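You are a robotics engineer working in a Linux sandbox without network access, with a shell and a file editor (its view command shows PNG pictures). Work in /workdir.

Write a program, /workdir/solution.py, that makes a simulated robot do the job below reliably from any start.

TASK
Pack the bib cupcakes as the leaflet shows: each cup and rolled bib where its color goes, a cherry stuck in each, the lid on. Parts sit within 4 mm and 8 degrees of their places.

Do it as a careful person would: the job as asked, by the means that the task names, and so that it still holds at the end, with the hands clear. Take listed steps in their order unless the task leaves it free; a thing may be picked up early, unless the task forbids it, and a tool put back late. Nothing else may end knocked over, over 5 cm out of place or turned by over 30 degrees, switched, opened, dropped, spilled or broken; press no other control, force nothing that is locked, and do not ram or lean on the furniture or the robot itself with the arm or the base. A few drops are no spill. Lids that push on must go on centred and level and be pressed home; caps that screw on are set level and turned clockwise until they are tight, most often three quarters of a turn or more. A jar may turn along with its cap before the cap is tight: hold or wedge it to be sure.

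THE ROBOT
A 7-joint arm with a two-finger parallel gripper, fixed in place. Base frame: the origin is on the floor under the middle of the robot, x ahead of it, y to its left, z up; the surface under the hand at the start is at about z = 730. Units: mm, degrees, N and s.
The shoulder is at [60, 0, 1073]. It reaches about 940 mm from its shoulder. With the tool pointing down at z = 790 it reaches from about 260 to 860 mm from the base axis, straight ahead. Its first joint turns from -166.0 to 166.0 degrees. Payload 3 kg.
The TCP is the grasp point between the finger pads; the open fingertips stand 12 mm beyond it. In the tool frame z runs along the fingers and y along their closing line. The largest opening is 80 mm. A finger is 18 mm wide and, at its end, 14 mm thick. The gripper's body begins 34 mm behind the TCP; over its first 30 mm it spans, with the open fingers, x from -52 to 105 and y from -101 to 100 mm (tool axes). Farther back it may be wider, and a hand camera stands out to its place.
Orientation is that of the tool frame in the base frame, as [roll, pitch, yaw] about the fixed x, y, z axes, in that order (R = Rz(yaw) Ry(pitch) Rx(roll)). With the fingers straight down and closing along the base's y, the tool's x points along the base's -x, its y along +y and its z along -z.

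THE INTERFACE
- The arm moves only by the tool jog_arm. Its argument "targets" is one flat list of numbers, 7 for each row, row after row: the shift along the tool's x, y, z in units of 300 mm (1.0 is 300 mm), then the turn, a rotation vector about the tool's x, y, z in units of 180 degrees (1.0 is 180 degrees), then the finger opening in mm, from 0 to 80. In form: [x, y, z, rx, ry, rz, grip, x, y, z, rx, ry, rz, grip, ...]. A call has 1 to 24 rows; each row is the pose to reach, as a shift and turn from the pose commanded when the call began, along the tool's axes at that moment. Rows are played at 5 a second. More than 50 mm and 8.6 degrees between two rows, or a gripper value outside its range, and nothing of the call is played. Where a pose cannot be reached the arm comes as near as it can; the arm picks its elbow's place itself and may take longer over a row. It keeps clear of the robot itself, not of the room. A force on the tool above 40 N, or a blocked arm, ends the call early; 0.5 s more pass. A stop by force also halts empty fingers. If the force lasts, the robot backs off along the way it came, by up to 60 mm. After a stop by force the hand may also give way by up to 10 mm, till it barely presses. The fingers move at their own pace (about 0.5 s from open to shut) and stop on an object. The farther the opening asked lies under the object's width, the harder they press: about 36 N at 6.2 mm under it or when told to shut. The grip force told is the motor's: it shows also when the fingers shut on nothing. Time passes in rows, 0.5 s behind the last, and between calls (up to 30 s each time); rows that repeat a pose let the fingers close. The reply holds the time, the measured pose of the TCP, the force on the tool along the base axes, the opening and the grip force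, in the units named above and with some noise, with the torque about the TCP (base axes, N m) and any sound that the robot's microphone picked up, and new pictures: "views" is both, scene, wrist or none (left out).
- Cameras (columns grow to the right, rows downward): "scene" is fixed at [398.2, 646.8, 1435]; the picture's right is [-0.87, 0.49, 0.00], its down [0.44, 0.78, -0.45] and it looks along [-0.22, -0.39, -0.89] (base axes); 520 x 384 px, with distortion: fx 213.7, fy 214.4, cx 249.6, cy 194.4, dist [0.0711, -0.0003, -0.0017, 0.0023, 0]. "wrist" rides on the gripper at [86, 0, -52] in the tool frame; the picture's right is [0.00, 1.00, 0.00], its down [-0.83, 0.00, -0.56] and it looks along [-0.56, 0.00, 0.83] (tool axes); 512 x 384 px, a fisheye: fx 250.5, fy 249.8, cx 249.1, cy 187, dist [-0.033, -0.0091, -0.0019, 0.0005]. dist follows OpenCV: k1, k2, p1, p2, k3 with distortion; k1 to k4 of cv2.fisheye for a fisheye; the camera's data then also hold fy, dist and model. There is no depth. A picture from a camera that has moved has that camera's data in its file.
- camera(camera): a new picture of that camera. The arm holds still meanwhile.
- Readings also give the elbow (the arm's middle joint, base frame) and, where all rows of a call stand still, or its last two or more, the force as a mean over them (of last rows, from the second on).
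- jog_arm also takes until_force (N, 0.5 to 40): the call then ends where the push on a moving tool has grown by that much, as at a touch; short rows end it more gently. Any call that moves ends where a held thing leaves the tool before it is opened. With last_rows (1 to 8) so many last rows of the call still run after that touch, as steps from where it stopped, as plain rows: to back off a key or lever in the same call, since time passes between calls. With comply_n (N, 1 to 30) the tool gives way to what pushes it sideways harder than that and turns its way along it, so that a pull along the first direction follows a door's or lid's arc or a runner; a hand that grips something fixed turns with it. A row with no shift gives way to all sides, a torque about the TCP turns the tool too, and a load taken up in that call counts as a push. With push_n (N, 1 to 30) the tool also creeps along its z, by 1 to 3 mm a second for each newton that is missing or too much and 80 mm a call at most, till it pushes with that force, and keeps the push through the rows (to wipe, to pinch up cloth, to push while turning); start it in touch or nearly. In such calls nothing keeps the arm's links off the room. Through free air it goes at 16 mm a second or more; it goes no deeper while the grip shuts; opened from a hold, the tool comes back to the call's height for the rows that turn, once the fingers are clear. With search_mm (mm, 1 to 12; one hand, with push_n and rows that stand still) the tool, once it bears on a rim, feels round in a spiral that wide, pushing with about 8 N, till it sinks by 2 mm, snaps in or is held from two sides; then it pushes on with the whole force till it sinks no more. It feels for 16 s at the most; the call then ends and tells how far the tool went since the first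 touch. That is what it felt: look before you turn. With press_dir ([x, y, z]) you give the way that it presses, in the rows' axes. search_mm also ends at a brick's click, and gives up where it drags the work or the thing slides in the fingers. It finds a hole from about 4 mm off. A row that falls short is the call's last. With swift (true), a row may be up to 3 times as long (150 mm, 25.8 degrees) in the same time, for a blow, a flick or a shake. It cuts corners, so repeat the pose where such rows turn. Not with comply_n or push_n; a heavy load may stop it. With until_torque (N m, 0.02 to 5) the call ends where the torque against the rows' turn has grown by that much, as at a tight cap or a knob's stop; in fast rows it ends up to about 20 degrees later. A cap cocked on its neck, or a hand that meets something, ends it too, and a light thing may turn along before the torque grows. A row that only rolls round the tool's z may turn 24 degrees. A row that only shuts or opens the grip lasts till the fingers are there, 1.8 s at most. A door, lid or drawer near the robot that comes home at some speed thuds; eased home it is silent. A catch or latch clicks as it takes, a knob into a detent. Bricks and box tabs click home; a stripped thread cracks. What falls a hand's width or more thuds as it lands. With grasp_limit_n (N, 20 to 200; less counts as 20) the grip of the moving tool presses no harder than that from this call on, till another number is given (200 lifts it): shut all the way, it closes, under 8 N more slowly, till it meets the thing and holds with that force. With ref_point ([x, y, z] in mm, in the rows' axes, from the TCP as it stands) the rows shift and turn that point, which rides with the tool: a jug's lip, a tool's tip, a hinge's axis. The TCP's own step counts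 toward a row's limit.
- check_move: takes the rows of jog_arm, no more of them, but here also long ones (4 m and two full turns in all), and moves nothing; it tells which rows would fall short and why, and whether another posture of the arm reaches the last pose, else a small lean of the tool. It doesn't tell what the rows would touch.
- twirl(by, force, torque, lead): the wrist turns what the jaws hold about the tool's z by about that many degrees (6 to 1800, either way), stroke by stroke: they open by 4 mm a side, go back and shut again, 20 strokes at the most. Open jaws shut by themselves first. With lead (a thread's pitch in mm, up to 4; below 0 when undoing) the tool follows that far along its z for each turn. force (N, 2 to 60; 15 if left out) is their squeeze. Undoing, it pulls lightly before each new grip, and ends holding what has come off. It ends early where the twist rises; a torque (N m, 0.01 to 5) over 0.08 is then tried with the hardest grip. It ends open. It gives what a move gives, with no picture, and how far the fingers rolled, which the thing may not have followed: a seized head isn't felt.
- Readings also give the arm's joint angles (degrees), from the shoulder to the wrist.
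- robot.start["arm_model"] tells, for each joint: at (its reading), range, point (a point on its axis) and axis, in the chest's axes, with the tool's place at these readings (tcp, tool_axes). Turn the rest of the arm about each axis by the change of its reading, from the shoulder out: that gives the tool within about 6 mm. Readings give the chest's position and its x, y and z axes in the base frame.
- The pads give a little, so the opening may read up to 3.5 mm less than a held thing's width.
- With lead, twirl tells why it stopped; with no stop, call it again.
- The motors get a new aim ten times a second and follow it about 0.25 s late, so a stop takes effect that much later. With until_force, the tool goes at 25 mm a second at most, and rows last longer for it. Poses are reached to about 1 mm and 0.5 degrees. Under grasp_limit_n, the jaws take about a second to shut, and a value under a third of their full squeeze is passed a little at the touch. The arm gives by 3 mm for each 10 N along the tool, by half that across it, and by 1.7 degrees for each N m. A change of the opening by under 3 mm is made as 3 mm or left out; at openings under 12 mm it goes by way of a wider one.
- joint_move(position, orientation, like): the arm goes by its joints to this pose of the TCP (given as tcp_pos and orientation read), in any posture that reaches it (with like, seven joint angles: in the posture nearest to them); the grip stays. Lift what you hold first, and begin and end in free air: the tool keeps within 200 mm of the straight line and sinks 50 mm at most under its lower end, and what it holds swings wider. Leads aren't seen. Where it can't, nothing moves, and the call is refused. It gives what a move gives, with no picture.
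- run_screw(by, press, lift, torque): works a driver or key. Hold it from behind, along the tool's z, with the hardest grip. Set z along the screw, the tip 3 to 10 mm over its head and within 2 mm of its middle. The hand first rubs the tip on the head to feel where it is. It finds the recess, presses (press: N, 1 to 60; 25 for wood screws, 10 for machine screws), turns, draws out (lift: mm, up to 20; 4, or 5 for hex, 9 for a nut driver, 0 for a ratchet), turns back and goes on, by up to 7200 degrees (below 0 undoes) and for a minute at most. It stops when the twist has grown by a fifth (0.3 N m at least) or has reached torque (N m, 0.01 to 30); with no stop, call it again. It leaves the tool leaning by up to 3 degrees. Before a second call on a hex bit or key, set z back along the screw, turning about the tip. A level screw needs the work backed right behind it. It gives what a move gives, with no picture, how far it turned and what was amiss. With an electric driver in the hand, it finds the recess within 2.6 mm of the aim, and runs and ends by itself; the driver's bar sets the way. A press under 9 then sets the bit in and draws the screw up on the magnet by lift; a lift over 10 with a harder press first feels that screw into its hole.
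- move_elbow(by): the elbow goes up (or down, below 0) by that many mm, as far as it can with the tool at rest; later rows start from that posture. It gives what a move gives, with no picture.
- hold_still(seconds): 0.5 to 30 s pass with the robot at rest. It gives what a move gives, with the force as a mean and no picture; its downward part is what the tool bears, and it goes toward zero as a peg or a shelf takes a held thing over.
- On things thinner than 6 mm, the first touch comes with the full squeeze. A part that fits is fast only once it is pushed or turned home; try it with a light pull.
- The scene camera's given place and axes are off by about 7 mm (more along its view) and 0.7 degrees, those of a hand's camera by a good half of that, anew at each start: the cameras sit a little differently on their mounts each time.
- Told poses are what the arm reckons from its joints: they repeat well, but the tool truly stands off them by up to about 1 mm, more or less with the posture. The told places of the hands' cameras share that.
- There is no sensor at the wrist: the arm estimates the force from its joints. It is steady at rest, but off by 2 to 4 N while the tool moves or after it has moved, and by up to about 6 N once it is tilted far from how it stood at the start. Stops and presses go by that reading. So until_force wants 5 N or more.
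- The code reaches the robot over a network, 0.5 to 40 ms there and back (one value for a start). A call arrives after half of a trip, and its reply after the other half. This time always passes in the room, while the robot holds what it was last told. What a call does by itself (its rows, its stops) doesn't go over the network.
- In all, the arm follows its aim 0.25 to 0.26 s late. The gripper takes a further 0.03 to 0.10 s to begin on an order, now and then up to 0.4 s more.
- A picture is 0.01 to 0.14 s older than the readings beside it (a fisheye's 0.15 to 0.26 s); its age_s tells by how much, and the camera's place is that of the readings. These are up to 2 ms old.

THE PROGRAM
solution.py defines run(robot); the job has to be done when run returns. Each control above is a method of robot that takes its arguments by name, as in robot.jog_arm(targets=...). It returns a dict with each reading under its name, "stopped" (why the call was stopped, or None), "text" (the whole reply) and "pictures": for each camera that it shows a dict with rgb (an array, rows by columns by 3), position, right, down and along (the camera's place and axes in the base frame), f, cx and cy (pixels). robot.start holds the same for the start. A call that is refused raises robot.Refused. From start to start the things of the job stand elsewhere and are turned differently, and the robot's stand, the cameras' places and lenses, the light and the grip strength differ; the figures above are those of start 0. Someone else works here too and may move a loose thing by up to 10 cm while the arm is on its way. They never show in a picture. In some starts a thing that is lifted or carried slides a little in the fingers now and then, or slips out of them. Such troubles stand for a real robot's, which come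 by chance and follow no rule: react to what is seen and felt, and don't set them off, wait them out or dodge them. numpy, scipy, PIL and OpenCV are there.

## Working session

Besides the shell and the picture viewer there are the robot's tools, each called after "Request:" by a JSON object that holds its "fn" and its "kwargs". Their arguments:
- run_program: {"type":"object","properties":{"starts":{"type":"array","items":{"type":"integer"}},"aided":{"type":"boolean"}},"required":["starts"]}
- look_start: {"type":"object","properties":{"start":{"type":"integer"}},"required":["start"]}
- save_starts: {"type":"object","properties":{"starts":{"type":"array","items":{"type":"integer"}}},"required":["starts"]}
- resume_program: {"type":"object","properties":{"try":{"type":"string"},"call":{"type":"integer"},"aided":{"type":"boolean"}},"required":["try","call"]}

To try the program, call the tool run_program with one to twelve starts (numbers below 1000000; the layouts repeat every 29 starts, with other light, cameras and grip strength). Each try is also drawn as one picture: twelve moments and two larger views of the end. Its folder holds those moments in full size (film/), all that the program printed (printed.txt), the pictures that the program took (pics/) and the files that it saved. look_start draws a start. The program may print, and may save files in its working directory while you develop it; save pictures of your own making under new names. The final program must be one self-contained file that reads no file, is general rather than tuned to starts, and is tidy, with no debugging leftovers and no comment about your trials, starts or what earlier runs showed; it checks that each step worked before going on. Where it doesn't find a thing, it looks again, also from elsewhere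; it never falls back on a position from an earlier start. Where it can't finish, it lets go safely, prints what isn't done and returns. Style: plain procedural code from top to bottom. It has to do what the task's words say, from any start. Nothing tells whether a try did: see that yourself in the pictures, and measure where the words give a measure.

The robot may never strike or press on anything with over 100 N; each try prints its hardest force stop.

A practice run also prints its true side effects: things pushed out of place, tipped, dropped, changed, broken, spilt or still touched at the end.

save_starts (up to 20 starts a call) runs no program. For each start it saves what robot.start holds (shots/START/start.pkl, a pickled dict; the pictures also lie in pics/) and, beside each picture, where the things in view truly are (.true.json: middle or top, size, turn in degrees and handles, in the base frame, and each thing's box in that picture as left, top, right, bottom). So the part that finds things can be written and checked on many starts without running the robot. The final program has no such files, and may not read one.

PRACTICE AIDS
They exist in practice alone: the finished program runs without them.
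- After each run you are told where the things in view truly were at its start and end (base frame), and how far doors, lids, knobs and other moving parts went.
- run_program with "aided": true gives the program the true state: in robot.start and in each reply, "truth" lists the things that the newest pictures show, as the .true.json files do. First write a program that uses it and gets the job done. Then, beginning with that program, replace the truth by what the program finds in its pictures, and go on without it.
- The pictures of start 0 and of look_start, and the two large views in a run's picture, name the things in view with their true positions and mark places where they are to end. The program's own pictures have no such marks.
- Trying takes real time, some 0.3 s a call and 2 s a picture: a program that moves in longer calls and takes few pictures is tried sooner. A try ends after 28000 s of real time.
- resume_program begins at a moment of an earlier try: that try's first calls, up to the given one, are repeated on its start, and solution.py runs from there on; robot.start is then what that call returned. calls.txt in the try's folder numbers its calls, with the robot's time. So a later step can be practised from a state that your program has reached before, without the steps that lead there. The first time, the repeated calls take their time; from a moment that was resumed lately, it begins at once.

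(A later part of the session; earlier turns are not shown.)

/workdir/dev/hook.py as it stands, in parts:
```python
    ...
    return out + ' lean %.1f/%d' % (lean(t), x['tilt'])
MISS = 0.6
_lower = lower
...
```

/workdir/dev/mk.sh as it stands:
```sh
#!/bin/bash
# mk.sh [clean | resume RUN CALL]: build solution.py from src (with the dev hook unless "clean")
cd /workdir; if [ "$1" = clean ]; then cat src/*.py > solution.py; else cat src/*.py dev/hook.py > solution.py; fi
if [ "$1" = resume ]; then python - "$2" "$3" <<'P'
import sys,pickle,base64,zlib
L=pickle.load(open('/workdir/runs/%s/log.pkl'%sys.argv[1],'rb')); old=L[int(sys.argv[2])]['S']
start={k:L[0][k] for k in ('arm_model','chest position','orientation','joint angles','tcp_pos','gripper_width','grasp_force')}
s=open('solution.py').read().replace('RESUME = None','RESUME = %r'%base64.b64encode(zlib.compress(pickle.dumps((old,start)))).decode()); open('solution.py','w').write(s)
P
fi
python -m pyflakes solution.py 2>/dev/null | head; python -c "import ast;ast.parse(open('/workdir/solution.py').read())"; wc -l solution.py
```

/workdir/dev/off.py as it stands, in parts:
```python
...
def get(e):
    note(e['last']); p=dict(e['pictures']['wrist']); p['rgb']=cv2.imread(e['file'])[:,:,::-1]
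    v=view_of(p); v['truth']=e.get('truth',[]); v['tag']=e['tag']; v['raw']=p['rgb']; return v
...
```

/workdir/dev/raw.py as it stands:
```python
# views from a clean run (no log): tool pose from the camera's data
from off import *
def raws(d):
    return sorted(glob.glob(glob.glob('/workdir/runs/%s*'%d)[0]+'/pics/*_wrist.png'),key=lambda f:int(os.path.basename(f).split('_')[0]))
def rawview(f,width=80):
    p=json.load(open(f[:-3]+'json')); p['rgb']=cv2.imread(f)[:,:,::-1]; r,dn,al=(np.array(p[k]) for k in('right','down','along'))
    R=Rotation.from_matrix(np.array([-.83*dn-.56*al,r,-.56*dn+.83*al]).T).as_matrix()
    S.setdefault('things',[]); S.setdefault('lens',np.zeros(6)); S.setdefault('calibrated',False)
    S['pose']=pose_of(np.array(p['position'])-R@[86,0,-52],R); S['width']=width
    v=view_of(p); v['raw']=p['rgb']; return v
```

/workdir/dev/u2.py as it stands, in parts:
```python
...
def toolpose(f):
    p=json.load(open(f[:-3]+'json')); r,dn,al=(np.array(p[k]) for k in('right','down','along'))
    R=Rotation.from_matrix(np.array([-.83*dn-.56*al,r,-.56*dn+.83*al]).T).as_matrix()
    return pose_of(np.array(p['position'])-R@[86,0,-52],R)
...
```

Request:
{"fn": "run_program", "kwargs": {"starts": [316,317,318,319,320,321,322,323,324,325,326,327]}}

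```text
start 316: the program ran to its end; ended at 643 s after 325 calls; force stops 0; side effects: none; picture: runs/049_start316/film.png
truly, at the start (base frame, mm): cupcake box middle [374.0, 534.0, 748.0], turned 52.0 degrees; card insert middle [110.0, 704.0, 759.0], turned -50.0 degrees; clear lid middle [259.0, 827.0, 783.0], turned -50.0 degrees; baking cup middle [430.0, 325.0, 754.0], turned -45.0 degrees; rolled bib middle [680.0, 311.0, 763.0], turned 137.0 degrees; felt cherry pick middle [598.0, 371.0, 741.0], turned 69.0 degrees; baking cup middle [504.0, 259.0, 754.0], turned -35.0 degrees; rolled bib middle [482.0, 409.0, 763.0], turned -22.0 degrees; felt cherry pick middle [659.0, 481.0, 757.0], turned -45.0 degrees; baking cup middle [556.0, 334.0, 754.0], turned -45.0 degrees; rolled bib middle [620.0, 273.0, 763.0], turned -162.0 degrees; felt cherry pick middle [701.0, 440.0, 757.0], turned -45.0 degrees; baking cup middle [586.0, 458.0, 754.0], turned -3.0 degrees; rolled bib middle [665.0, 396.0, 763.0], turned 176.0 degrees; felt cherry pick middle [742.0, 399.0, 757.0], turned -45.0 degrees
truly, at the end (base frame, mm): cupcake box middle [372.0, 533.0, 748.0], turned 52.0 degrees; card insert middle [372.0, 533.0, 758.0], turned -127.0 degrees; clear lid middle [373.0, 533.0, 800.0], turned 52.0 degrees; baking cup middle [429.0, 542.0, 753.0], turned -156.0 degrees; rolled bib middle [315.0, 524.0, 765.0], turned 141.0 degrees; felt cherry pick middle [363.0, 592.0, 791.0], turned -143.0 degrees; baking cup middle [364.0, 591.0, 753.0], turned 48.0 degrees; rolled bib middle [363.0, 591.0, 765.0], turned -30.0 degrees; felt cherry pick middle [314.0, 525.0, 791.0], turned -36.0 degrees; baking cup middle [380.0, 477.0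, 753.0], turned -53.0 degrees; rolled bib middle [380.0, 476.0, 765.0], turned 178.0 degrees; felt cherry pick middle [430.0, 543.0, 791.0], turned -52.0 degrees; baking cup middle [315.0, 525.0, 753.0], turned 128.0 degrees; rolled bib middle [429.0, 542.0, 765.0], turned 170.0 degrees; felt cherry pick middle [379.0, 476.0, 791.0], turned -52.0 degrees; bib tray middle [584.0, 363.0, 739.0], turned -45.0 degrees
The box is packed.

start 317: the program ran to its end; ended at 1015 s after 454 calls; force stops 0; side effects: none; picture: runs/049_start317/film.png
truly, at the start (base frame, mm): cupcake box middle [479.0, 521.0, 748.0], turned -137.0 degrees; card insert middle [249.0, 641.0, 759.0], turned -42.0 degrees; clear lid middle [378.0, 785.0, 783.0], turned -42.0 degrees; baking cup middle [542.0, 306.0, 754.0], turned -45.0 degrees; rolled bib middle [757.0, 366.0, 763.0], turned 135.0 degrees; felt cherry pick middle [731.0, 500.0, 757.0], turned -45.0 degrees; baking cup middle [660.0, 189.0, 754.0], turned -45.0 degrees; rolled bib middle [605.0, 357.0, 763.0], turned -78.0 degrees; felt cherry pick middle [790.0, 306.0, 741.0], turned -99.0 degrees; baking cup middle [668.0, 314.0, 754.0], turned -45.0 degrees; rolled bib middle [612.0, 256.0, 763.0], turned -162.0 degrees; felt cherry pick middle [779.0, 425.0, 741.0], turned -22.0 degrees; baking cup middle [686.0, 455.0, 754.0], turned -85.0 degrees; rolled bib middle [721.0, 240.0, 763.0], turned -37.0 degrees; felt cherry pick middle [835.0, 406.0, 741.0], turned 120.0 degrees
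truly, at the end (base frame, mm): cupcake box middle [479.0, 521.0, 748.0], turned -137.0 degrees; card insert middle [479.0, 521.0, 758.0], turned 43.0 degrees; clear lid middle [479.0, 521.0, 800.0], turned -47.0 degrees; baking cup middle [421.0, 524.0, 753.0], turned -32.0 degrees; rolled bib middle [538.0, 521.0, 765.0], turned 131.0 degrees; felt cherry pick middle [480.0, 578.0, 791.0], turned -49.0 degrees; baking cup middle [481.0, 579.0, 753.0], turned -62.0 degrees; rolled bib middle [476.0, 465.0, 765.0], turned -79.0 degrees; felt cherry pick middle [420.0, 525.0, 791.0], turned 159.0 degrees; baking cup middle [477.0, 465.0, 753.0], turned -29.0 degrees; rolled bib middle [481.0, 579.0, 765.0], turned -167.0 degrees; felt cherry pick middle [538.0, 520.0, 791.0], turned -168.0 degrees; baking cup middle [538.0, 520.0, 753.0], turned -14.0 degrees; rolled bib middle [420.0, 524.0, 765.0], turned -40.0 degrees; felt cherry pick middle [476.0, 464.0, 791.0], turned -95.0 degrees; lid tray middle [315.0, 715.0, 736.0], turned -42.0 degrees
Trouble: the white cup is not where it was.
Trouble: the arm stopped: stopped in row 4: the held thing left the tool; the commanded pose is now the measured one.
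Trouble: the cherry was too far out.
The box is packed.

start 318: the program ran to its end; ended at 712 s after 341 calls; force stops 0; side effects: none; picture: runs/049_start318/film.png
truly, at the start (base frame, mm): cupcake box middle [485.0, 597.0, 748.0], turned -135.0 degrees; card insert middle [139.0, 717.0, 757.0], turned 64.0 degrees; clear lid middle [332.0, 841.0, 783.0], turned -45.0 degrees; baking cup middle [517.0, 330.0, 754.0], turned -46.0 degrees; rolled bib middle [694.0, 383.0, 763.0], turned 54.0 degrees; felt cherry pick middle [729.0, 322.0, 741.0], turned -126.0 degrees; baking cup middle [633.0, 211.0, 754.0], turned -46.0 degrees; rolled bib middle [584.0, 395.0, 763.0], turned 24.0 degrees; felt cherry pick middle [690.0, 288.0, 741.0], turned -89.0 degrees; baking cup middle [642.0, 336.0, 754.0], turned -46.0 degrees; rolled bib middle [580.0, 296.0, 763.0], turned 129.0 degrees; felt cherry pick middle [743.0, 423.0, 741.0], turned 116.0 degrees; baking cup middle [651.0, 461.0, 754.0], turned -46.0 degrees; rolled bib middle [799.0, 341.0, 763.0], turned -81.0 degrees; felt cherry pick middle [830.0, 397.0, 757.0], turned -46.0 degrees; bib tray middle [671.0, 365.0, 739.0], turned -46.0 degrees
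truly, at the end (base frame, mm): cupcake box middle [485.0, 597.0, 748.0], turned -135.0 degrees; card insert middle [486.0, 597.0, 758.0], turned 45.0 degrees; clear lid middle [485.0, 596.0, 800.0], turned 45.0 degrees; baking cup middle [427.0, 598.0, 753.0], turned -91.0 degrees; rolled bib middle [543.0, 596.0, 765.0], turned 52.0 degrees; felt cherry pick middle [543.0, 597.0, 791.0], turned -117.0 degrees; baking cup middle [486.0, 655.0, 753.0], turned -45.0 degrees; rolled bib middle [484.0, 540.0, 765.0], turned 22.0 degrees; felt cherry pick middle [427.0, 598.0, 791.0], turned -167.0 degrees; baking cup middle [484.0, 541.0, 753.0], turned 25.0 degrees; rolled bib middle [486.0, 655.0, 765.0], turned 130.0 degrees; felt cherry pick middle [485.0, 540.0, 791.0], turned 89.0 degrees; baking cup middle [543.0, 597.0, 753.0], turned -47.0 degrees; rolled bib middle [427.0, 597.0, 765.0], turned -110.0 degrees; felt cherry pick middle [486.0, 656.0, 791.0], turned -61.0 degrees; bib tray middle [671.0, 365.0, 739.0], turned -46.0 degrees
The box is packed.

start 319: the program ran to its end; ended at 656 s after 321 calls; force stops 0; side effects: none; picture: runs/049_start319/film.png
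truly, at the start (base frame, mm): cupcake box middle [387.0, 505.0, 748.0], turned 91.0 degrees; card insert middle [129.0, 689.0, 759.0], turned -44.0 degrees; clear lid middle [262.0, 828.0, 783.0], turned -44.0 degrees; baking cup middle [472.0, 306.0, 754.0], turned -45.0 degrees; rolled bib middle [663.0, 380.0, 763.0], turned -45.0 degrees; felt cherry pick middle [661.0, 500.0, 757.0], turned -45.0 degrees; baking cup middle [596.0, 185.0, 754.0], turned 56.0 degrees; rolled bib middle [564.0, 380.0, 763.0], turned 27.0 degrees; felt cherry pick middle [750.0, 338.0, 741.0], turned -16.0 degrees; baking cup middle [597.0, 314.0, 754.0], turned -45.0 degrees; rolled bib middle [530.0, 247.0, 763.0], turned 95.0 degrees; felt cherry pick middle [743.0, 418.0, 757.0], turned -45.0 degrees; baking cup middle [605.0, 439.0, 754.0], turned -45.0 degrees; rolled bib middle [681.0, 251.0, 763.0], turned -177.0 degrees; felt cherry pick middle [710.0, 325.0, 741.0], turned -103.0 degrees; bib tray middle [626.0, 343.0, 739.0], turned -45.0 degrees
truly, at the end (base frame, mm): cupcake box middle [386.0, 505.0, 748.0], turned 91.0 degrees; card insert middle [387.0, 505.0, 758.0], turned -89.0 degrees; clear lid middle [386.0, 505.0, 800.0], turned -89.0 degrees; baking cup middle [427.0, 547.0, 753.0], turned -14.0 degrees; rolled bib middle [347.0, 463.0, 765.0], turned -40.0 degrees; felt cherry pick middle [430.0, 465.0, 791.0], turned -41.0 degrees; baking cup middle [429.0, 466.0, 753.0], turned 176.0 degrees; rolled bib middle [345.0, 545.0, 765.0], turned 28.0 degrees; felt cherry pick middle [346.0, 545.0, 791.0], turned -51.0 degrees; baking cup middle [346.0, 545.0, 753.0], turned -44.0 degrees; rolled bib middle [429.0, 466.0, 765.0], turned 96.0 degrees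; felt cherry pick middle [427.0, 546.0, 791.0], turned -42.0 degrees; baking cup middle [348.0, 464.0, 753.0], turned -45.0 degrees; rolled bib middle [426.0, 547.0, 765.0], turned -178.0 degrees; felt cherry pick middle [346.0, 464.0, 791.0], turned -98.0 degrees; bib tray middle [626.0, 343.0, 739.0], turned -45.0 degrees
The box is packed.

start 320: the program ran to its end; ended at 919 s after 419 calls; force stops 0; side effects: none; picture: runs/049_start320/film.png
truly, at the start (base frame, mm): cupcake box middle [446.0, 438.0, 748.0], turned 128.0 degrees; card insert middle [110.0, 611.0, 757.0], turned 58.0 degrees; clear lid middle [334.0, 689.0, 783.0], turned -47.0 degrees; baking cup middle [496.0, 207.0, 754.0], turned -47.0 degrees; rolled bib middle [689.0, 276.0, 763.0], turned -47.0 degrees; felt cherry pick middle [690.0, 395.0, 757.0], turned -47.0 degrees; baking cup middle [610.0, 87.0, 754.0], turned -47.0 degrees; rolled bib middle [557.0, 282.0, 763.0], turned 9.0 degrees; felt cherry pick middle [772.0, 271.0, 741.0], turned -176.0 degrees; baking cup middle [619.0, 228.0, 754.0], turned 7.0 degrees; rolled bib middle [550.0, 132.0, 763.0], turned 57.0 degrees; felt cherry pick middle [813.0, 238.0, 744.0], turned -114.0 degrees; baking cup middle [632.0, 336.0, 754.0], turned -47.0 degrees; rolled bib middle [683.0, 168.0, 763.0], turned -102.0 degrees; felt cherry pick middle [755.0, 187.0, 744.0], turned -121.0 degrees; bib tray middle [651.0, 240.0, 739.0], turned -47.0 degrees
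truly, at the end (base frame, mm): cupcake box middle [447.0, 438.0, 748.0], turned 128.0 degrees; card insert middle [447.0, 439.0, 758.0], turned -52.0 degrees; clear lid middle [447.0, 438.0, 800.0], turned -52.0 degrees; baking cup middle [453.0, 496.0, 753.0], turned 37.0 degrees; rolled bib middle [440.0, 381.0, 765.0], turned -56.0 degrees; felt cherry pick middle [503.0, 430.0, 791.0], turned -57.0 degrees; baking cup middle [504.0, 432.0, 753.0], turned -32.0 degrees; rolled bib middle [388.0, 445.0, 765.0], turned 16.0 degrees; felt cherry pick middle [389.0, 445.0, 791.0], turned -157.0 degrees; baking cup middle [389.0, 444.0, 753.0], turned -27.0 degrees; rolled bib middle [503.0, 431.0, 765.0], turned 65.0 degrees; felt cherry pick middle [440.0, 382.0, 791.0], turned 8.0 degrees; baking cup middle [439.0, 381.0, 753.0], turned -51.0 degrees; rolled bib middle [453.0, 495.0, 765.0], turned -96.0 degrees; felt cherry pick middle [453.0, 496.0, 791.0], turned -155.0 degrees; lid tray middle [265.0, 625.0, 736.0], turned -47.0 degrees
Trouble: the arm stopped: stopped in row 16: the held thing left the tool; the commanded pose is now the measured one.
The box is packed.

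start 321: the program ran to its end; ended at 862 s after 401 calls; force stops 0; side effects: none; picture: runs/049_start321/film.png
truly, at the start (base frame, mm): cupcake box middle [377.0, 544.0, 748.0], turned 170.0 degrees; card insert middle [123.0, 687.0, 759.0], turned -53.0 degrees; clear lid middle [277.0, 802.0, 783.0], turned -53.0 degrees; baking cup middle [467.0, 318.0, 754.0], turned 91.0 degrees; rolled bib middle [658.0, 366.0, 763.0], turned 65.0 degrees; felt cherry pick middle [620.0, 496.0, 741.0], turned 134.0 degrees; baking cup middle [606.0, 177.0, 754.0], turned -24.0 degrees; rolled bib middle [538.0, 373.0, 763.0], turned 25.0 degrees; felt cherry pick middle [686.0, 434.0, 741.0], turned -143.0 degrees; baking cup middle [597.0, 314.0, 754.0], turned -45.0 degrees; rolled bib middle [563.0, 242.0, 763.0], turned -146.0 degrees; felt cherry pick middle [699.0, 302.0, 741.0], turned 176.0 degrees; baking cup middle [605.0, 439.0, 754.0], turned -45.0 degrees; rolled bib middle [655.0, 255.0, 763.0], turned 165.0 degrees; felt cherry pick middle [734.0, 375.0, 741.0], turned -133.0 degrees; bib tray middle [626.0, 343.0, 739.0], turned -45.0 degrees
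truly, at the end (base frame, mm): cupcake box middle [377.0, 544.0, 748.0], turned 170.0 degrees; card insert middle [377.0, 544.0, 758.0], turned -10.0 degrees; clear lid middle [376.0, 544.0, 800.0], turned -10.0 degrees; baking cup middle [343.0, 592.0, 753.0], turned -160.0 degrees; rolled bib middle [408.0, 496.0, 765.0], turned 72.0 degrees; felt cherry pick middle [329.0, 510.0, 791.0], turned -160.0 degrees; baking cup middle [424.0, 577.0, 753.0], turned -36.0 degrees; rolled bib middle [329.0, 511.0, 765.0], turned 28.0 degrees; felt cherry pick middle [408.0, 497.0, 791.0], turned -129.0 degrees; baking cup middle [330.0, 512.0, 753.0], turned -13.0 degrees; rolled bib middle [423.0, 577.0, 765.0], turned -143.0 degrees; felt cherry pick middle [422.0, 577.0, 791.0], turned -116.0 degrees; baking cup middle [409.0, 497.0, 753.0], turned -26.0 degrees; rolled bib middle [344.0, 592.0, 765.0], turned 166.0 degrees; felt cherry pick middle [343.0, 592.0, 791.0], turned -116.0 degrees; lid tray middle [202.0, 746.0, 736.0], turned -53.0 degrees
The box is packed.

start 322: the program ran to its end; ended at 674 s after 335 calls; force stops 0; side effects: none; picture: runs/049_start322/film.png
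truly, at the start (base frame, mm): cupcake box middle [332.0, 527.0, 748.0], turned 40.0 degrees; card insert middle [88.0, 643.0, 759.0], turned -50.0 degrees; clear lid middle [237.0, 766.0, 783.0], turned -50.0 degrees; baking cup middle [401.0, 306.0, 754.0], turned -45.0 degrees; rolled bib middle [596.0, 361.0, 763.0], turned 45.0 degrees; felt cherry pick middle [590.0, 500.0, 757.0], turned -45.0 degrees; baking cup middle [571.0, 233.0, 754.0], turned -120.0 degrees; rolled bib middle [467.0, 373.0, 763.0], turned 25.0 degrees; felt cherry pick middle [631.0, 458.0, 757.0], turned -45.0 degrees; baking cup middle [526.0, 314.0, 754.0], turned -45.0 degrees; rolled bib middle [460.0, 247.0, 763.0], turned 95.0 degrees; felt cherry pick middle [672.0, 418.0, 757.0], turned -45.0 degrees; baking cup middle [522.0, 445.0, 754.0], turned -14.0 degrees; rolled bib middle [638.0, 279.0, 763.0], turned -62.0 degrees; felt cherry pick middle [662.0, 341.0, 741.0], turned 123.0 degrees
truly, at the end (base frame, mm): cupcake box middle [333.0, 527.0, 748.0], turned 40.0 degrees; card insert middle [333.0, 528.0, 758.0], turned 40.0 degrees; clear lid middle [333.0, 528.0, 800.0], turned -50.0 degrees; baking cup middle [276.0, 532.0, 753.0], turned -95.0 degrees; rolled bib middle [276.0, 533.0, 765.0], turned 38.0 degrees; felt cherry pick middle [390.0, 523.0, 791.0], turned -50.0 degrees; baking cup middle [329.0, 471.0, 753.0], turned -125.0 degrees; rolled bib middle [338.0, 585.0, 765.0], turned 22.0 degrees; felt cherry pick middle [276.0, 532.0, 791.0], turned -48.0 degrees; baking cup middle [339.0, 586.0, 753.0], turned -50.0 degrees; rolled bib middle [328.0, 470.0, 765.0], turned 89.0 degrees; felt cherry pick middle [328.0, 469.0, 791.0], turned -49.0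 degrees; baking cup middle [391.0, 523.0, 753.0], turned -20.0 degrees; rolled bib middle [390.0, 524.0, 765.0], turned -66.0 degrees; felt cherry pick middle [339.0, 586.0, 791.0], turned -156.0 degrees; lid tray middle [164.0, 706.0, 736.0], turned -50.0 degrees
The box is packed.

start 323: the program ran to its end; ended at 881 s after 403 calls; force stops 0; side effects: none; picture: runs/049_start323/film.png
truly, at the start (base frame, mm): cupcake box middle [344.0, 576.0, 748.0], turned -106.0 degrees; card insert middle [95.0, 718.0, 759.0], turned -52.0 degrees; clear lid middle [248.0, 837.0, 783.0], turned -52.0 degrees; baking cup middle [444.0, 323.0, 754.0], turned -45.0 degrees; rolled bib middle [623.0, 385.0, 763.0], turned -105.0 degrees; felt cherry pick middle [663.0, 443.0, 741.0], turned 43.0 degrees; baking cup middle [580.0, 212.0, 754.0], turned -144.0 degrees; rolled bib middle [530.0, 393.0, 763.0], turned -48.0 degrees; felt cherry pick middle [664.0, 337.0, 741.0], turned 114.0 degrees; baking cup middle [569.0, 331.0, 754.0], turned -45.0 degrees; rolled bib middle [503.0, 264.0, 763.0], turned 95.0 degrees; felt cherry pick middle [745.0, 361.0, 741.0], turned 39.0 degrees; baking cup middle [577.0, 456.0, 754.0], turned -45.0 degrees; rolled bib middle [628.0, 272.0, 763.0], turned 165.0 degrees; felt cherry pick middle [725.0, 325.0, 741.0], turned 124.0 degrees
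truly, at the end (base frame, mm): cupcake box middle [344.0, 576.0, 748.0], turned -106.0 degrees; card insert middle [343.0, 577.0, 758.0], turned -106.0 degrees; clear lid middle [343.0, 577.0, 800.0], turned -106.0 degrees; baking cup middle [293.0, 548.0, 753.0], turned -62.0 degrees; rolled bib middle [392.0, 604.0, 765.0], turned -108.0 degrees; felt cherry pick middle [293.0, 547.0, 791.0], turned -157.0 degrees; baking cup middle [315.0, 626.0, 753.0], turned -162.0 degrees; rolled bib middle [371.0, 526.0, 765.0], turned -49.0 degrees; felt cherry pick middle [315.0, 626.0, 791.0], turned 108.0 degrees; baking cup middle [370.0, 527.0, 753.0], turned 73.0 degrees; rolled bib middle [315.0, 627.0, 765.0], turned 93.0 degrees; felt cherry pick middle [393.0, 605.0, 791.0], turned -150.0 degrees; baking cup middle [392.0, 605.0, 753.0], turned -32.0 degrees; rolled bib middle [292.0, 547.0, 765.0], turned 165.0 degrees; felt cherry pick middle [372.0, 527.0, 791.0], turned 58.0 degrees; lid tray middle [174.0, 779.0, 736.0], turned -52.0 degrees
Trouble: the yellow bib is not where it was.
The box is packed.

start 324: the program ran to its end; ended at 927 s after 372 calls; force stops 0; side effects: none; picture: runs/049_start324/film.png
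truly, at the start (base frame, mm): cupcake box middle [368.0, 553.0, 748.0], turned 107.0 degrees; card insert middle [172.0, 700.0, 759.0], turned -44.0 degrees; clear lid middle [306.0, 839.0, 783.0], turned -44.0 degrees; baking cup middle [507.0, 342.0, 754.0], turned -45.0 degrees; rolled bib middle [699.0, 416.0, 763.0], turned -45.0 degrees; felt cherry pick middle [768.0, 372.0, 741.0], turned 165.0 degrees; baking cup middle [615.0, 201.0, 754.0], turned -19.0 degrees; rolled bib middle [573.0, 408.0, 763.0], turned 25.0 degrees; felt cherry pick middle [682.0, 511.0, 741.0], turned 53.0 degrees; baking cup middle [632.0, 349.0, 754.0], turned -45.0 degrees; rolled bib middle [566.0, 283.0, 763.0], turned 95.0 degrees; felt cherry pick middle [743.0, 437.0, 741.0], turned -174.0 degrees; baking cup middle [643.0, 462.0, 754.0], turned 135.0 degrees; rolled bib middle [691.0, 291.0, 763.0], turned 165.0 degrees; felt cherry pick middle [713.0, 475.0, 741.0], turned 6.0 degrees; lid tray middle [241.0, 772.0, 736.0], turned -44.0 degrees
truly, at the end (base frame, mm): cupcake box middle [368.0, 552.0, 748.0], turned 107.0 degrees; card insert middle [369.0, 552.0, 758.0], turned -73.0 degrees; clear lid middle [306.0, 839.0, 783.0], turned -44.0 degrees; baking cup middle [395.0, 602.0, 753.0], turned -95.0 degrees; rolled bib middle [341.0, 501.0, 765.0], turned -45.0 degrees; felt cherry pick middle [420.0, 523.0, 791.0], turned -150.0 degrees; baking cup middle [420.0, 524.0, 753.0], turned 44.0 degrees; rolled bib middle [318.0, 579.0, 765.0], turned 26.0 degrees; felt cherry pick middle [317.0, 578.0, 791.0], turned 34.0 degrees; baking cup middle [318.0, 580.0, 753.0], turned -44.0 degrees; rolled bib middle [420.0, 522.0, 765.0], turned 98.0 degrees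; felt cherry pick middle [395.0, 602.0, 791.0], turned -165.0 degrees; baking cup middle [342.0, 501.0, 753.0], turned 92.0 degrees; rolled bib middle [395.0, 603.0, 765.0], turned 168.0 degrees; felt cherry pick middle [341.0, 500.0, 791.0], turned -169.0 degrees; lid tray middle [241.0, 772.0, 736.0], turned -44.0 degrees
Trouble: no way to look at the cherry.
Trouble: no cherry was found.
Trouble: the box was not found.
Trouble: no cherry was found.
Trouble: the box was not found.
Trouble: no cherry was found.
Trouble: the box was not found.
Trouble: no cherry was found.
Trouble: no cherry was found.
Trouble: the box was not found.
Trouble: no cherry was found.
Trouble: no cherry was found.
Trouble: the box was not found.
Trouble: no cherry was found.
Trouble: the box was not found.
Trouble: no cherry was found.
Trouble: the box was not found.
Trouble: no cherry was found.
Trouble: no cherry was found.
Trouble: the box was not found.
Not done: the cherry at (40.5, 40.5) in the box.
Not done: the lid at (0, 0) in the box.

start 325: the program ran to its end; ended at 670 s after 331 calls; force stops 0; side effects: none; picture: runs/049_start325/film.png
truly, at the start (base frame, mm): cupcake box middle [281.0, 506.0, 748.0], turned 133.0 degrees; card insert middle [30.0, 619.0, 759.0], turned -45.0 degrees; clear lid middle [166.0, 756.0, 783.0], turned -45.0 degrees; baking cup middle [519.0, 424.0, 754.0], turned 38.0 degrees; rolled bib middle [557.0, 345.0, 763.0], turned -45.0 degrees; felt cherry pick middle [582.0, 268.0, 741.0], turned 170.0 degrees; baking cup middle [470.0, 177.0, 754.0], turned -124.0 degrees; rolled bib middle [389.0, 314.0, 763.0], turned -156.0 degrees; felt cherry pick middle [596.0, 423.0, 757.0], turned -45.0 degrees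; baking cup middle [502.0, 291.0, 754.0], turned -114.0 degrees; rolled bib middle [351.0, 254.0, 763.0], turned 49.0 degrees; felt cherry pick middle [637.0, 382.0, 757.0], turned -45.0 degrees; baking cup middle [624.0, 309.0, 754.0], turned -146.0 degrees; rolled bib middle [549.0, 220.0, 763.0], turned 165.0 degrees; felt cherry pick middle [678.0, 341.0, 757.0], turned -45.0 degrees; bib tray middle [520.0, 308.0, 739.0], turned -45.0 degrees
truly, at the end (base frame, mm): cupcake box middle [281.0, 506.0, 748.0], turned 133.0 degrees; card insert middle [281.0, 507.0, 758.0], turned -47.0 degrees; clear lid middle [282.0, 506.0, 800.0], turned -47.0 degrees; baking cup middle [283.0, 565.0, 753.0], turned 39.0 degrees; rolled bib middle [280.0, 449.0, 765.0], turned -45.0 degrees; felt cherry pick middle [223.0, 507.0, 791.0], turned -152.0 degrees; baking cup middle [224.0, 509.0, 753.0], turned -110.0 degrees; rolled bib middle [224.0, 507.0, 765.0], turned -158.0 degrees; felt cherry pick middle [280.0, 448.0, 791.0], turned -45.0 degrees; baking cup middle [339.0, 506.0, 753.0], turned -118.0 degrees; rolled bib middle [338.0, 505.0, 765.0], turned 7.0 degrees; felt cherry pick middle [338.0, 504.0, 791.0], turned -45.0 degrees; baking cup middle [280.0, 450.0, 753.0], turned -176.0 degrees; rolled bib middle [283.0, 566.0, 765.0], turned 162.0 degrees; felt cherry pick middle [283.0, 566.0, 791.0], turned -44.0 degrees; bib cupcake leaflet middle [513.0, 732.0, 863.0], turned -45.0 degrees
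The box is packed.

start 326: the program ran to its end; ended at 842 s after 389 calls; force stops 0; side effects: none; picture: runs/049_start326/film.png
truly, at the start (base frame, mm): cupcake box middle [596.0, 178.0, 748.0], turned -99.0 degrees; card insert middle [509.0, 467.0, 759.0], turned -90.0 degrees; clear lid middle [702.0, 467.0, 783.0], turned -90.0 degrees; baking cup middle [500.0, -17.0, 754.0], turned -90.0 degrees; rolled bib middle [670.0, -206.0, 763.0], turned -94.0 degrees; felt cherry pick middle [669.0, -84.0, 741.0], turned 122.0 degrees; baking cup middle [500.0, -183.0, 754.0], turned -90.0 degrees; rolled bib middle [577.0, -3.0, 763.0], turned -82.0 degrees; felt cherry pick middle [712.0, -85.0, 741.0], turned 133.0 degrees; baking cup middle [594.0, -100.0, 754.0], turned -90.0 degrees; rolled bib middle [490.0, -92.0, 763.0], turned -166.0 degrees; felt cherry pick middle [671.0, -10.0, 741.0], turned -75.0 degrees; baking cup middle [726.0, 2.0, 754.0], turned 87.0 degrees; rolled bib middle [704.0, -137.0, 763.0], turned 81.0 degrees; felt cherry pick middle [726.0, -206.0, 741.0], turned 65.0 degrees; bib tray middle [635.0, -100.0, 739.0], turned -90.0 degrees
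truly, at the end (base frame, mm): cupcake box middle [596.0, 178.0, 748.0], turned -99.0 degrees; card insert middle [596.0, 178.0, 758.0], turned -98.0 degrees; clear lid middle [597.0, 178.0, 800.0], turned -99.0 degrees; baking cup middle [642.0, 213.0, 753.0], turned -25.0 degrees; rolled bib middle [641.0, 213.0, 765.0], turned -87.0 degrees; felt cherry pick middle [642.0, 212.0, 791.0], turned -140.0 degrees; baking cup middle [630.0, 132.0, 753.0], turned 64.0 degrees; rolled bib middle [630.0, 133.0, 765.0], turned -78.0 degrees; felt cherry pick middle [549.0, 144.0, 791.0], turned 156.0 degrees; baking cup middle [561.0, 225.0, 753.0], turned -86.0 degrees; rolled bib middle [562.0, 225.0, 765.0], turned -171.0 degrees; felt cherry pick middle [561.0, 226.0, 791.0], turned -113.0 degrees; baking cup middle [550.0, 143.0, 753.0], turned 88.0 degrees; rolled bib middle [549.0, 144.0, 765.0], turned 88.0 degrees; felt cherry pick middle [629.0, 133.0, 791.0], turned 85.0 degrees; bib tray middle [635.0, -100.0, 739.0], turned -90.0 degrees
The box is packed.

start 327: the program ran to its end; ended at 733 s after 362 calls; force stops 0; side effects: none; picture: runs/049_start327/film.png
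truly, at the start (base frame, mm): cupcake box middle [408.0, 425.0, 748.0], turned -146.0 degrees; card insert middle [136.0, 614.0, 759.0], turned -45.0 degrees; clear lid middle [274.0, 749.0, 783.0], turned -45.0 degrees; baking cup middle [472.0, 235.0, 754.0], turned -45.0 degrees; rolled bib middle [663.0, 310.0, 763.0], turned -45.0 degrees; felt cherry pick middle [661.0, 429.0, 757.0], turned -45.0 degrees; baking cup middle [589.0, 118.0, 754.0], turned -45.0 degrees; rolled bib middle [538.0, 302.0, 763.0], turned 25.0 degrees; felt cherry pick middle [702.0, 388.0, 757.0], turned -45.0 degrees; baking cup middle [597.0, 243.0, 754.0], turned -45.0 degrees; rolled bib middle [530.0, 177.0, 763.0], turned 95.0 degrees; felt cherry pick middle [743.0, 347.0, 757.0], turned -45.0 degrees; baking cup middle [605.0, 368.0, 754.0], turned -45.0 degrees; rolled bib middle [715.0, 231.0, 763.0], turned 0.0 degrees; felt cherry pick middle [671.0, 180.0, 741.0], turned -79.0 degrees; lid tray middle [207.0, 683.0, 736.0], turned -45.0 degrees
truly, at the end (base frame, mm): cupcake box middle [408.0, 425.0, 748.0], turned -146.0 degrees; card insert middle [409.0, 425.0, 758.0], turned 34.0 degrees; clear lid middle [409.0, 425.0, 800.0], turned -56.0 degrees; baking cup middle [465.0, 415.0, 753.0], turned -40.0 degrees; rolled bib middle [464.0, 414.0, 765.0], turned -42.0 degrees; felt cherry pick middle [420.0, 480.0, 791.0], turned -42.0 degrees; baking cup middle [420.0, 482.0, 753.0], turned -41.0 degrees; rolled bib middle [397.0, 368.0, 765.0], turned 33.0 degrees; felt cherry pick middle [353.0, 434.0, 791.0], turned -41.0 degrees; baking cup middle [397.0, 369.0, 753.0], turned 18.0 degrees; rolled bib middle [420.0, 481.0, 765.0], turned 99.0 degrees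; felt cherry pick middle [464.0, 413.0, 791.0], turned -41.0 degrees; baking cup middle [353.0, 436.0, 753.0], turned -86.0 degrees; rolled bib middle [353.0, 435.0, 765.0], turned 4.0 degrees; felt cherry pick middle [397.0, 369.0, 791.0], turned -180.0 degrees; bib tray middle [626.0, 272.0, 739.0], turned -45.0 degrees
Trouble: the white cup is not where it was.
Trouble: the arm stopped: stopped in row 5: the held thing left the tool; the commanded pose is now the measured one.
The box is packed.
```

```bash
cd /workdir/runs/049_start324; ls; tail -32 calls.txt | cut -c1-220; cat /workdir/src/b_move.py
```

```text
calls.txt
film
film.png
pics
printed.txt
solution.py
341 783.3 s jog_arm
342 784.6 s jog_arm
343 785.0 s camera
344 795.7 s jog_arm
345 801.0 s jog_arm
346 802.7 s jog_arm
347 803.1 s camera
348 804.8 s jog_arm
349 809.7 s jog_arm
350 811.3 s jog_arm
351 812.8 s jog_arm
352 814.1 s jog_arm
353 814.5 s camera
354 820.2 s jog_arm
355 825.6 s jog_arm
356 829.5 s jog_arm
357 829.9 s camera
358 832.2 s jog_arm
359 833.0 s jog_arm
360 833.8 s jog_arm
361 834.6 s jog_arm
362 835.4 s jog_arm
363 836.3 s jog_arm
364 841.6 s jog_arm
365 845.2 s jog_arm
366 849.3 s jog_arm
367 850.6 s jog_arm
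368 852.1 s jog_arm
369 853.1 s jog_arm
370 864.8 s jog_arm
371 895.7 s jog_arm
372 926.8 s jog_arm

# ---------------------------------------------------------------- the arm and the room it needs

# Least room to the joints' limits, least bend of the elbow and of the wrist: from easy postures to tight ones.
EASE = [(5, 34, 14), (4, 31, 4), (3, 28, -20)]


def arm(joints):
    """Place, axes and Jacobian of the tool at these joint angles."""
    model = S["arm"]
    R, shift, lines, points = np.eye(3), np.zeros(3), [], []
    for axis, cross, point, angle in zip(model["axis"], model["cross"], model["point"],
                                         np.radians(joints - model["at"])):
        lines.append(R @ axis)
        points.append(R @ point + shift)
        r = np.eye(3) + np.sin(angle) * cross + (1 - np.cos(angle)) * cross @ cross
        shift, R = shift + R @ (point - r @ point), R @ r
    p, lines = R @ model["tcp"] + shift, np.array(lines)
    return p, R @ model["tool"], np.vstack([np.cross(lines, p - np.array(points)).T, 200 * lines.T])


def posture(joints):
    low, high = S["arm"]["range"].T
    return np.array([np.minimum(joints - low, high - joints).min(), joints[3], joints[5]])


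def follow(joints, poses, ease):
    """The joint angles after following the poses; None if the arm gets tighter on the way than ease allows."""
    least = np.minimum(ease, posture(joints) - 3)
    for pose in poses:
        goal = axes(pose)
        for _ in range(6):
            p, R, J = arm(joints)
            miss = np.r_[pose[:3] - p, 200 * Rotation.from_matrix(goal @ R.T).as_rotvec()]
            if size(miss) < 1:
                break
            joints = joints + np.degrees(J.T @ np.linalg.solve(J @ J.T + 25 * np.eye(6), miss))
        if size(miss) >= 1 or (posture(joints) < least).any():
            return None
    return joints if (posture(joints) >= ease).all() else None


@functools.lru_cache
def hand_points(opening):
    """Points on the hand in the tool frame, a margin round each, and which of them are on the fingers."""
    body = [grid([-20, 0, 20], range(-100, 101, 10), [-34]), grid([-30, 30], range(-100, 101, 25), [-64, -100]),
            grid([-52, -36], [-21, 0, 21], [-37, -75])]
    body += [grid([x], [-18, 0, 18], [z]) for x, z in ((100, -42), (110, -56), (115, -72), (86, -48), (72, -55), (45, -62))]
    fingers = []
    for z, inner, outer in (TIPS, 0, 14.2), (8, 0, 14.2), (3, 0, 14.2), (-6, 0, 15), (-20, 4, 26), (-30, 8, 34):
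        y = opening / 2 + np.linspace(inner, outer, 4)
        fingers.append(grid([-9, -3, 3, 9], np.r_[y, -y], [z]))
    body, fingers = np.vstack(body), np.vstack(fingers)
    margin = np.r_[np.zeros(len(fingers)), np.full(len(body), 3), 60, 65, 80]
    return np.vstack([fingers, body, grid([0], [0], [-120, -170, -220])]), margin, margin == 0


def frame_of(half_x, half_y, thick, height):
    return [((s * (half_x - thick / 2), 0, height / 2), (thick / 2, half_y, height / 2)) for s in (-1, 1)] + \
           [((0, s * (half_y - thick / 2), height / 2), (half_x, thick / 2, height / 2)) for s in (-1, 1)]


# The solids of each kind: middle and half sizes of a block, or middle, radius and half height of a cylinder.
SOLIDS = {
    "box": frame_of(84.5, 84.5, 6.1, BOX_SHOULDER) + frame_of(81, 81, 2.6, BOX_TOP),
    "insert": [((0, 0, 10), (77.2, 77.2, 10)), ((0, 0, 34), (12, 1, 14))],
    "lid": [((0, 0, 39), (84.5, 84.5, 39)), ((0, 0, 87), (8, 8, 9)), ((0, 0, 82), (33, 7, 4)),
            ((0, 0, 82), (7, 33, 4))],
    "cup": [((0, 0, 28.5), (27.5, 9.5)), ((0, 0, 9.5), (24.5, 9.5))],
    "bib": [((0, 0, 23), (24, 23)), ((0, 0, 48.5), (20, 3)), ((0, 0, 53), (13, 1.5)), ((0, 0, 54), (6, 1.7))],
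    "cherry": [((0, 0, 0), (BALL, BALL)), ((0, 0, -STICK / 2), (2, STICK / 2))],
    "tray": [((x, y, 12.5), (11.5, 11.5, 7.5)) for x, y in HOLDERS] + frame_of(130, 185, 5, 13),
    "leaflet": [((0, 155, -40), (213, 160, 43))],
}


def distance(thing, points):
    """Distance of each point from a thing; below 0 inside it."""
    points, nearest = local(thing, points), np.inf
    for middle, half in SOLIDS[thing["kind"]]:
        d = points - middle
        if len(half) == 2:
            d = np.stack([size(d[..., :2]), d[..., 2]], -1)
        d = abs(d) - half
        nearest = np.minimum(nearest, size(np.maximum(d, 0)) + np.minimum(d.max(-1), 0))
    return nearest


@functools.lru_cache
def corners(kind):
    """Points spread over the outside of a kind of thing, in its own frame."""
    points = []
    for middle, half in SOLIDS[kind]:
        if len(half) == 2:
            points += [middle + way(a) * half[0] + UP * z for a in range(0, 360, 30) for z in (-half[1], half[1])]
        else:
            points += list(middle + grid(*(np.linspace(-1, 1, 2 + int(h / 10)) for h in half[:2]), [-1, 1]) * half)
    return np.array(points)


def shell(thing):
    return world(thing, corners(thing["kind"]))


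def clearance(poses, opening, skip=None, load=None):
    """The least room, up to 30 mm, that the hand has at these poses, with a load given in the tool frame."""
    points, margin, fingers = hand_points(opening)
    if load is not None:
        extra = shell(load)
        points = np.vstack([points, extra])
        margin, fingers = np.pad(margin, (0, len(extra))), np.pad(fingers, (0, len(extra)))
    points = np.vstack([points @ axes(pose).T + pose[:3] for pose in poses])
    margin, fingers = np.tile(margin, len(poses)), np.tile(fingers, len(poses))
    room = min(30, (points[:, 2] - margin - TRAY_FLOOR)[~fingers].min())
    for thing in S["things"]:
        low, high = shell(thing).min(0), shell(thing).max(0)
        near = (abs(points - (low + high) / 2) - (high - low) / 2).max(1) < room + margin + 1
        if thing is not skip and near.any():
            room = min(room, (distance(thing, points[near]) - margin[near]).min())
    return room


def steps(start, stops, length=45.0):
    """Rows of poses from the start through the stops."""
    rows = []
    for stop in stops:
        d = stop - start
        count = int(np.ceil(max(size(d[:3]) / length, (abs(d[3]) + size(d[4:])) / 8, 1e-3)))
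        rows += [start + d * (i + 1) / count for i in range(count)]
        start = stop
    return rows


def route(start, joints, goal, opening, load, ease, then=()):
    """Stops of a free way to the goal, and the joint angles at the end of the poses that follow it; or None."""
    need = min(12, clearance([start], opening, load=load) - 1, clearance([goal], opening, load=load) - 1)
    for rise in 0, 40, 110:
        top = max(start[2], goal[2]) + rise
        up, over = (np.r_[pose[:2], top, pose[3:]] for pose in (start, goal))
        middle = (up + over) / 2 * [1, 1, 1, 1, 0, 0]
        reach = np.clip(min(size(up[:2]), size(over[:2])), 480, 620)
        near = [np.r_[unit(pose[:2]) * reach, pose[2:4], 0, 0] for pose in (up, over)]
        for stops in [up, over, goal], [up, middle, over, goal], [up, *near, over, goal]:
            end = follow(joints, steps(start, stops + list(then)), ease)
            if end is not None and clearance(steps(start, stops, 20), opening, load=load) >= need:
                return stops, end
    return None


def from_easy(poses, ease):
    """The joint angles after following the poses from an easy posture; None if they are out of reach."""
    home = aimed(way(bearing(poses[0])) * 560 + UP * 950, poses[0][3])
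    joints = np.array([bearing(home), 5, 0, 125, 0, 45, bearing(home) - home[3]], float)
    return follow(joints, steps(home, poses, 90), ease)


def within_reach(poses, ease):
    return from_easy(poses, ease) is not None


# ---------------------------------------------------------------- moving

def note(reply):
    """Take over the readings of a reply."""
    R = Rotation.from_euler("xyz", reply["orientation"], degrees=True).as_matrix()
    S["joints"] = np.array(reply["joint angles"], float)
    near = S["pose"][3] if "pose" in S else S["joints"][0] + S["joints"][2] - S["joints"][6]
    S["pose"] = pose_of(np.array(reply["tcp_pos"], float), R, near)
    S["width"], S["squeeze"] = reply["gripper_width"], reply["grasp_force"]
    return reply


def play(stops, length=45.0, **options):
    """Move through the stops. Returns why the arm stopped early, or None."""
    rows = steps(S["pose"], stops, length)
    while rows:
        part, rows = rows[:23], rows[23:]
        p, R, targets = S["pose"][:3], axes(S["pose"]), []
        for pose in part + part[-1:]:
            twist = Rotation.from_matrix(R.T @ axes(pose)).as_rotvec() / np.pi
            targets += [*(R.T @ (pose[:3] - p) / 300), *twist, S["opening"]]
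        reply = S["robot"].jog_arm(targets=[float(t) for t in targets], **options)
        S["pose"] = part[-1] if not reply["stopped"] else min(part, key=lambda r: size(r[:3] - reply["tcp_pos"]))
        if note(reply)["stopped"]:
            return reply["stopped"]
        rows = steps(S["pose"], rows, length)
    return None


def set_grip(opening, **options):
    S["opening"] = float(opening)
    note(S["robot"].jog_arm(targets=[0, 0, 0, 0, 0, 0, S["opening"]] * 3, **options))


def move(stops):
    """Move through free air."""
    why = play(stops, 45 if S["load"] is None else 30)
    if why:
        raise Trouble("the arm stopped: %s" % why)


def feel_to(goal, short=2.5):
    """Move slowly to a pose until something is in the way. Returns whether the hand came within a distance of it.

    The felt force wavers, so a stop counts only if a second go gets no farther.
    """
    left, last = size(goal[:3] - S["pose"][:3]), np.inf
    while left > short and last - left > 2.5:
        play([goal], max(2, left / 21), until_force=6)
        left, last = size(goal[:3] - S["pose"][:3]), left
    return left <= short


def square_up():
    """High over the table, bring the arm back into its plane, from which it drifts as the hand turns."""
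    pose = S["pose"]
    if abs(S["joints"][2]) > 15 and S["load"] is None and pose[2] > TABLE + 190:
        joints = from_easy([pose], EASE[1])
        if joints is not None:
            orientation = Rotation.from_matrix(axes(pose)).as_euler("xyz", degrees=True)
            note(S["robot"].joint_move(position=pose[:3].tolist(), orientation=orientation.tolist(), like=joints.tolist()))


def over_work(p):
    """Whether a place is over or near the part of the table that the job takes up. Farther out there may be a wall."""
    return S["area"] is None or cv2.pointPolygonTest(S["area"], (float(p[0]), float(p[1])), True) > -110


def travel(goals, then=()):
    """Go to the first of the goals to which there is a free way, and from which the given poses can follow."""
    span = S["opening"] if S["load"] is None else S["width"]
    for ease in EASE:
        for goal in goals:
            if over_work(goal) and clearance([goal], span, load=S["load"]) > 2 and within_reach([goal, *then], ease):
                found = route(S["pose"], S["joints"], goal, span, S["load"], ease, then)
                if found:
                    move(found[0])
                    return True
    return False


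def begin(robot):
    model, chest = robot.start["arm_model"], np.array(robot.start["chest position"])
    S.clear()
    S.update(robot=robot, things=[], load=None, opening=80.0, lens=np.zeros(6), calibrated=False, front=False,
             lost={}, blocked=[], jams=0, area=None, home=None, failures=collections.Counter())
    S["arm"] = {"at": np.array(model["at"]), "range": np.array(model["range"]), "axis": np.array(model["axis"]),
                "cross": [np.cross(np.eye(3), axis) for axis in model["axis"]],
                "point": model["point"] + chest, "tcp": model["tcp"] + chest, "tool": np.array(model["tool_axes"]).T}
    note(robot.start)
```

View /workdir/runs/049_start324/film.png

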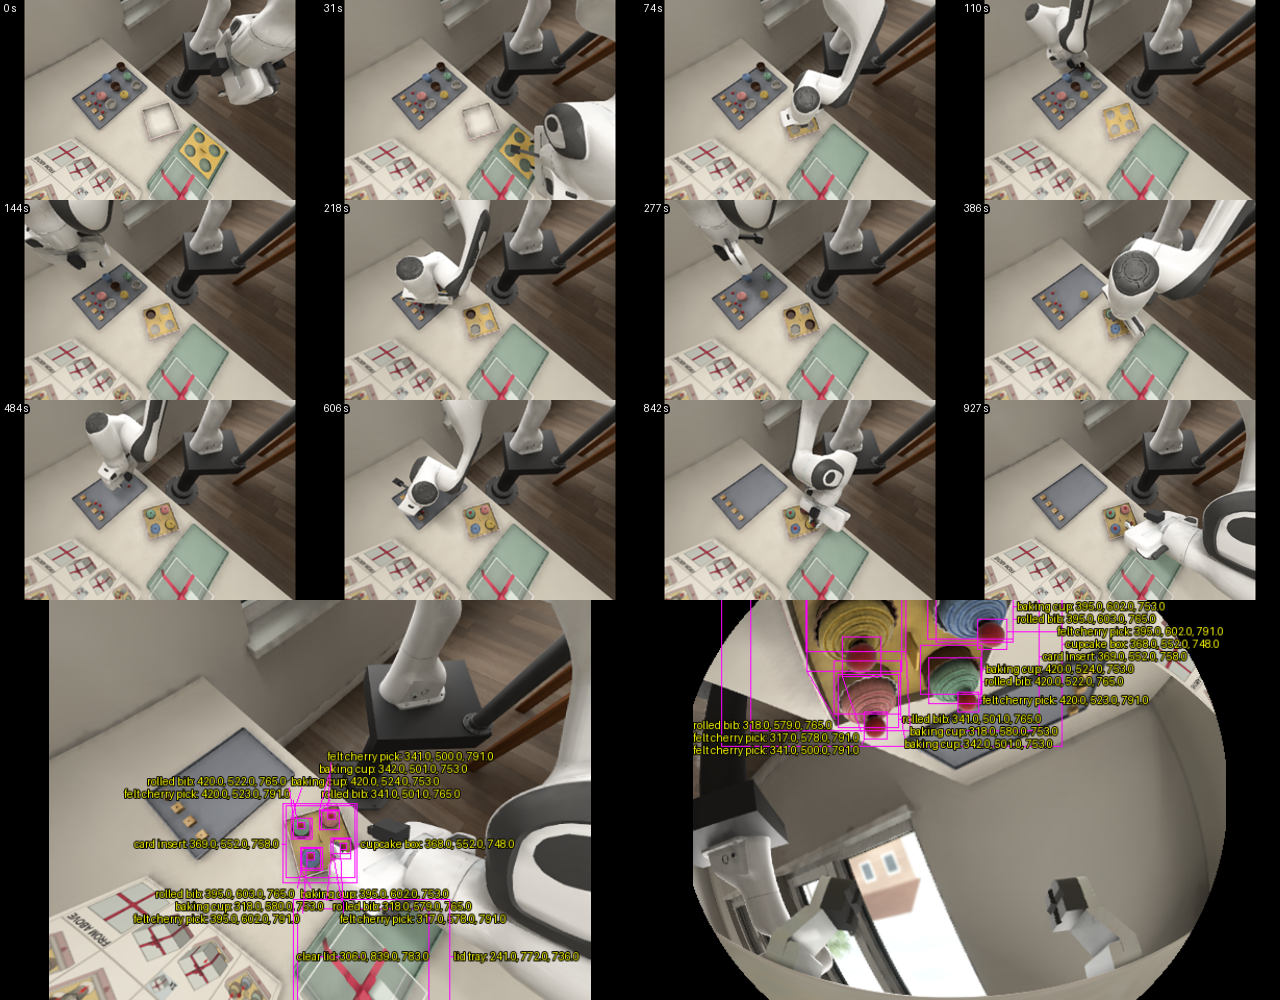

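```bash
cd /workdir; sed -i 's/^MISS = 0.6/MISS = 0.0/' dev/hook.py; dev/mk.sh
```

```text
2075 solution.py
```

Request:
{"fn": "run_program", "kwargs": {"starts": [324]}}

```text
start 324: the program ran to its end; ended at 962 s after 424 calls; force stops 0; side effects: none; picture: runs/050_start324/film.png
truly, at the start (base frame, mm): cupcake box middle [368.0, 553.0, 748.0], turned 107.0 degrees; card insert middle [172.0, 700.0, 759.0], turned -44.0 degrees; clear lid middle [306.0, 839.0, 783.0], turned -44.0 degrees; baking cup middle [507.0, 342.0, 754.0], turned -45.0 degrees; rolled bib middle [699.0, 416.0, 763.0], turned -45.0 degrees; felt cherry pick middle [768.0, 372.0, 741.0], turned 165.0 degrees; baking cup middle [615.0, 201.0, 754.0], turned -19.0 degrees; rolled bib middle [573.0, 408.0, 763.0], turned 25.0 degrees; felt cherry pick middle [682.0, 511.0, 741.0], turned 53.0 degrees; baking cup middle [632.0, 349.0, 754.0], turned -45.0 degrees; rolled bib middle [566.0, 283.0, 763.0], turned 95.0 degrees; felt cherry pick middle [743.0, 437.0, 741.0], turned -174.0 degrees; baking cup middle [643.0, 462.0, 754.0], turned 135.0 degrees; rolled bib middle [691.0, 291.0, 763.0], turned 165.0 degrees; felt cherry pick middle [713.0, 475.0, 741.0], turned 6.0 degrees; lid tray middle [241.0, 772.0, 736.0], turned -44.0 degrees
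truly, at the end (base frame, mm): cupcake box middle [367.0, 552.0, 748.0], turned 107.0 degrees; card insert middle [367.0, 552.0, 758.0], turned -73.0 degrees; clear lid middle [366.0, 552.0, 800.0], turned -73.0 degrees; baking cup middle [394.0, 602.0, 753.0], turned -102.0 degrees; rolled bib middle [339.0, 500.0, 765.0], turned -40.0 degrees; felt cherry pick middle [416.0, 524.0, 791.0], turned -162.0 degrees; baking cup middle [417.0, 525.0, 753.0], turned 44.0 degrees; rolled bib middle [316.0, 578.0, 765.0], turned 24.0 degrees; felt cherry pick middle [315.0, 578.0, 791.0], turned -1.0 degrees; baking cup middle [317.0, 579.0, 753.0], turned -47.0 degrees; rolled bib middle [417.0, 524.0, 765.0], turned 97.0 degrees; felt cherry pick middle [393.0, 602.0, 791.0], turned -134.0 degrees; baking cup middle [340.0, 501.0, 753.0], turned 91.0 degrees; rolled bib middle [393.0, 602.0, 765.0], turned 176.0 degrees; felt cherry pick middle [339.0, 501.0, 791.0], turned -171.0 degrees; lid tray middle [241.0, 772.0, 736.0], turned -44.0 degrees
Trouble: the arm stopped: stopped in row 4: the held thing left the tool; the commanded pose is now the measured one.
The box is packed.
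```

```bash
cd /workdir; cat > solution.py <<'E'
import pickle
def run(robot):
    s = {k: v for k, v in robot.start.items() if k != 'pictures'}
    pickle.dump(s, open('s.pkl', 'wb'))
    for k in ('tcp_pos', 'orientation', 'joint angles', 'elbow', 'gripper_width', 'stopped'):
        print(k, s.get(k))
E
cd dev; python - <<'E'
from raw import *
from u2 import toolpose
for f in raws('049_start324')[-6:]: print(os.path.basename(f), toolpose(f))
E
```

```text
384_wrist.png [668.92 488.89 819.02  96.06   0.08  -0.01]
386_wrist.png [673.82 495.3  813.98  55.75   0.45   0.15]
389_wrist.png [674.52 495.65 813.23 236.17  -0.11  -0.21]
394_wrist.png [694.18 465.36 804.13 -55.95 -32.76  -0.04]
400_wrist.png [676.15 492.23 837.21 -55.99 -32.92   0.07]
404_wrist.png [311.8  585.01 848.19 286.87  41.21  25.14]
```

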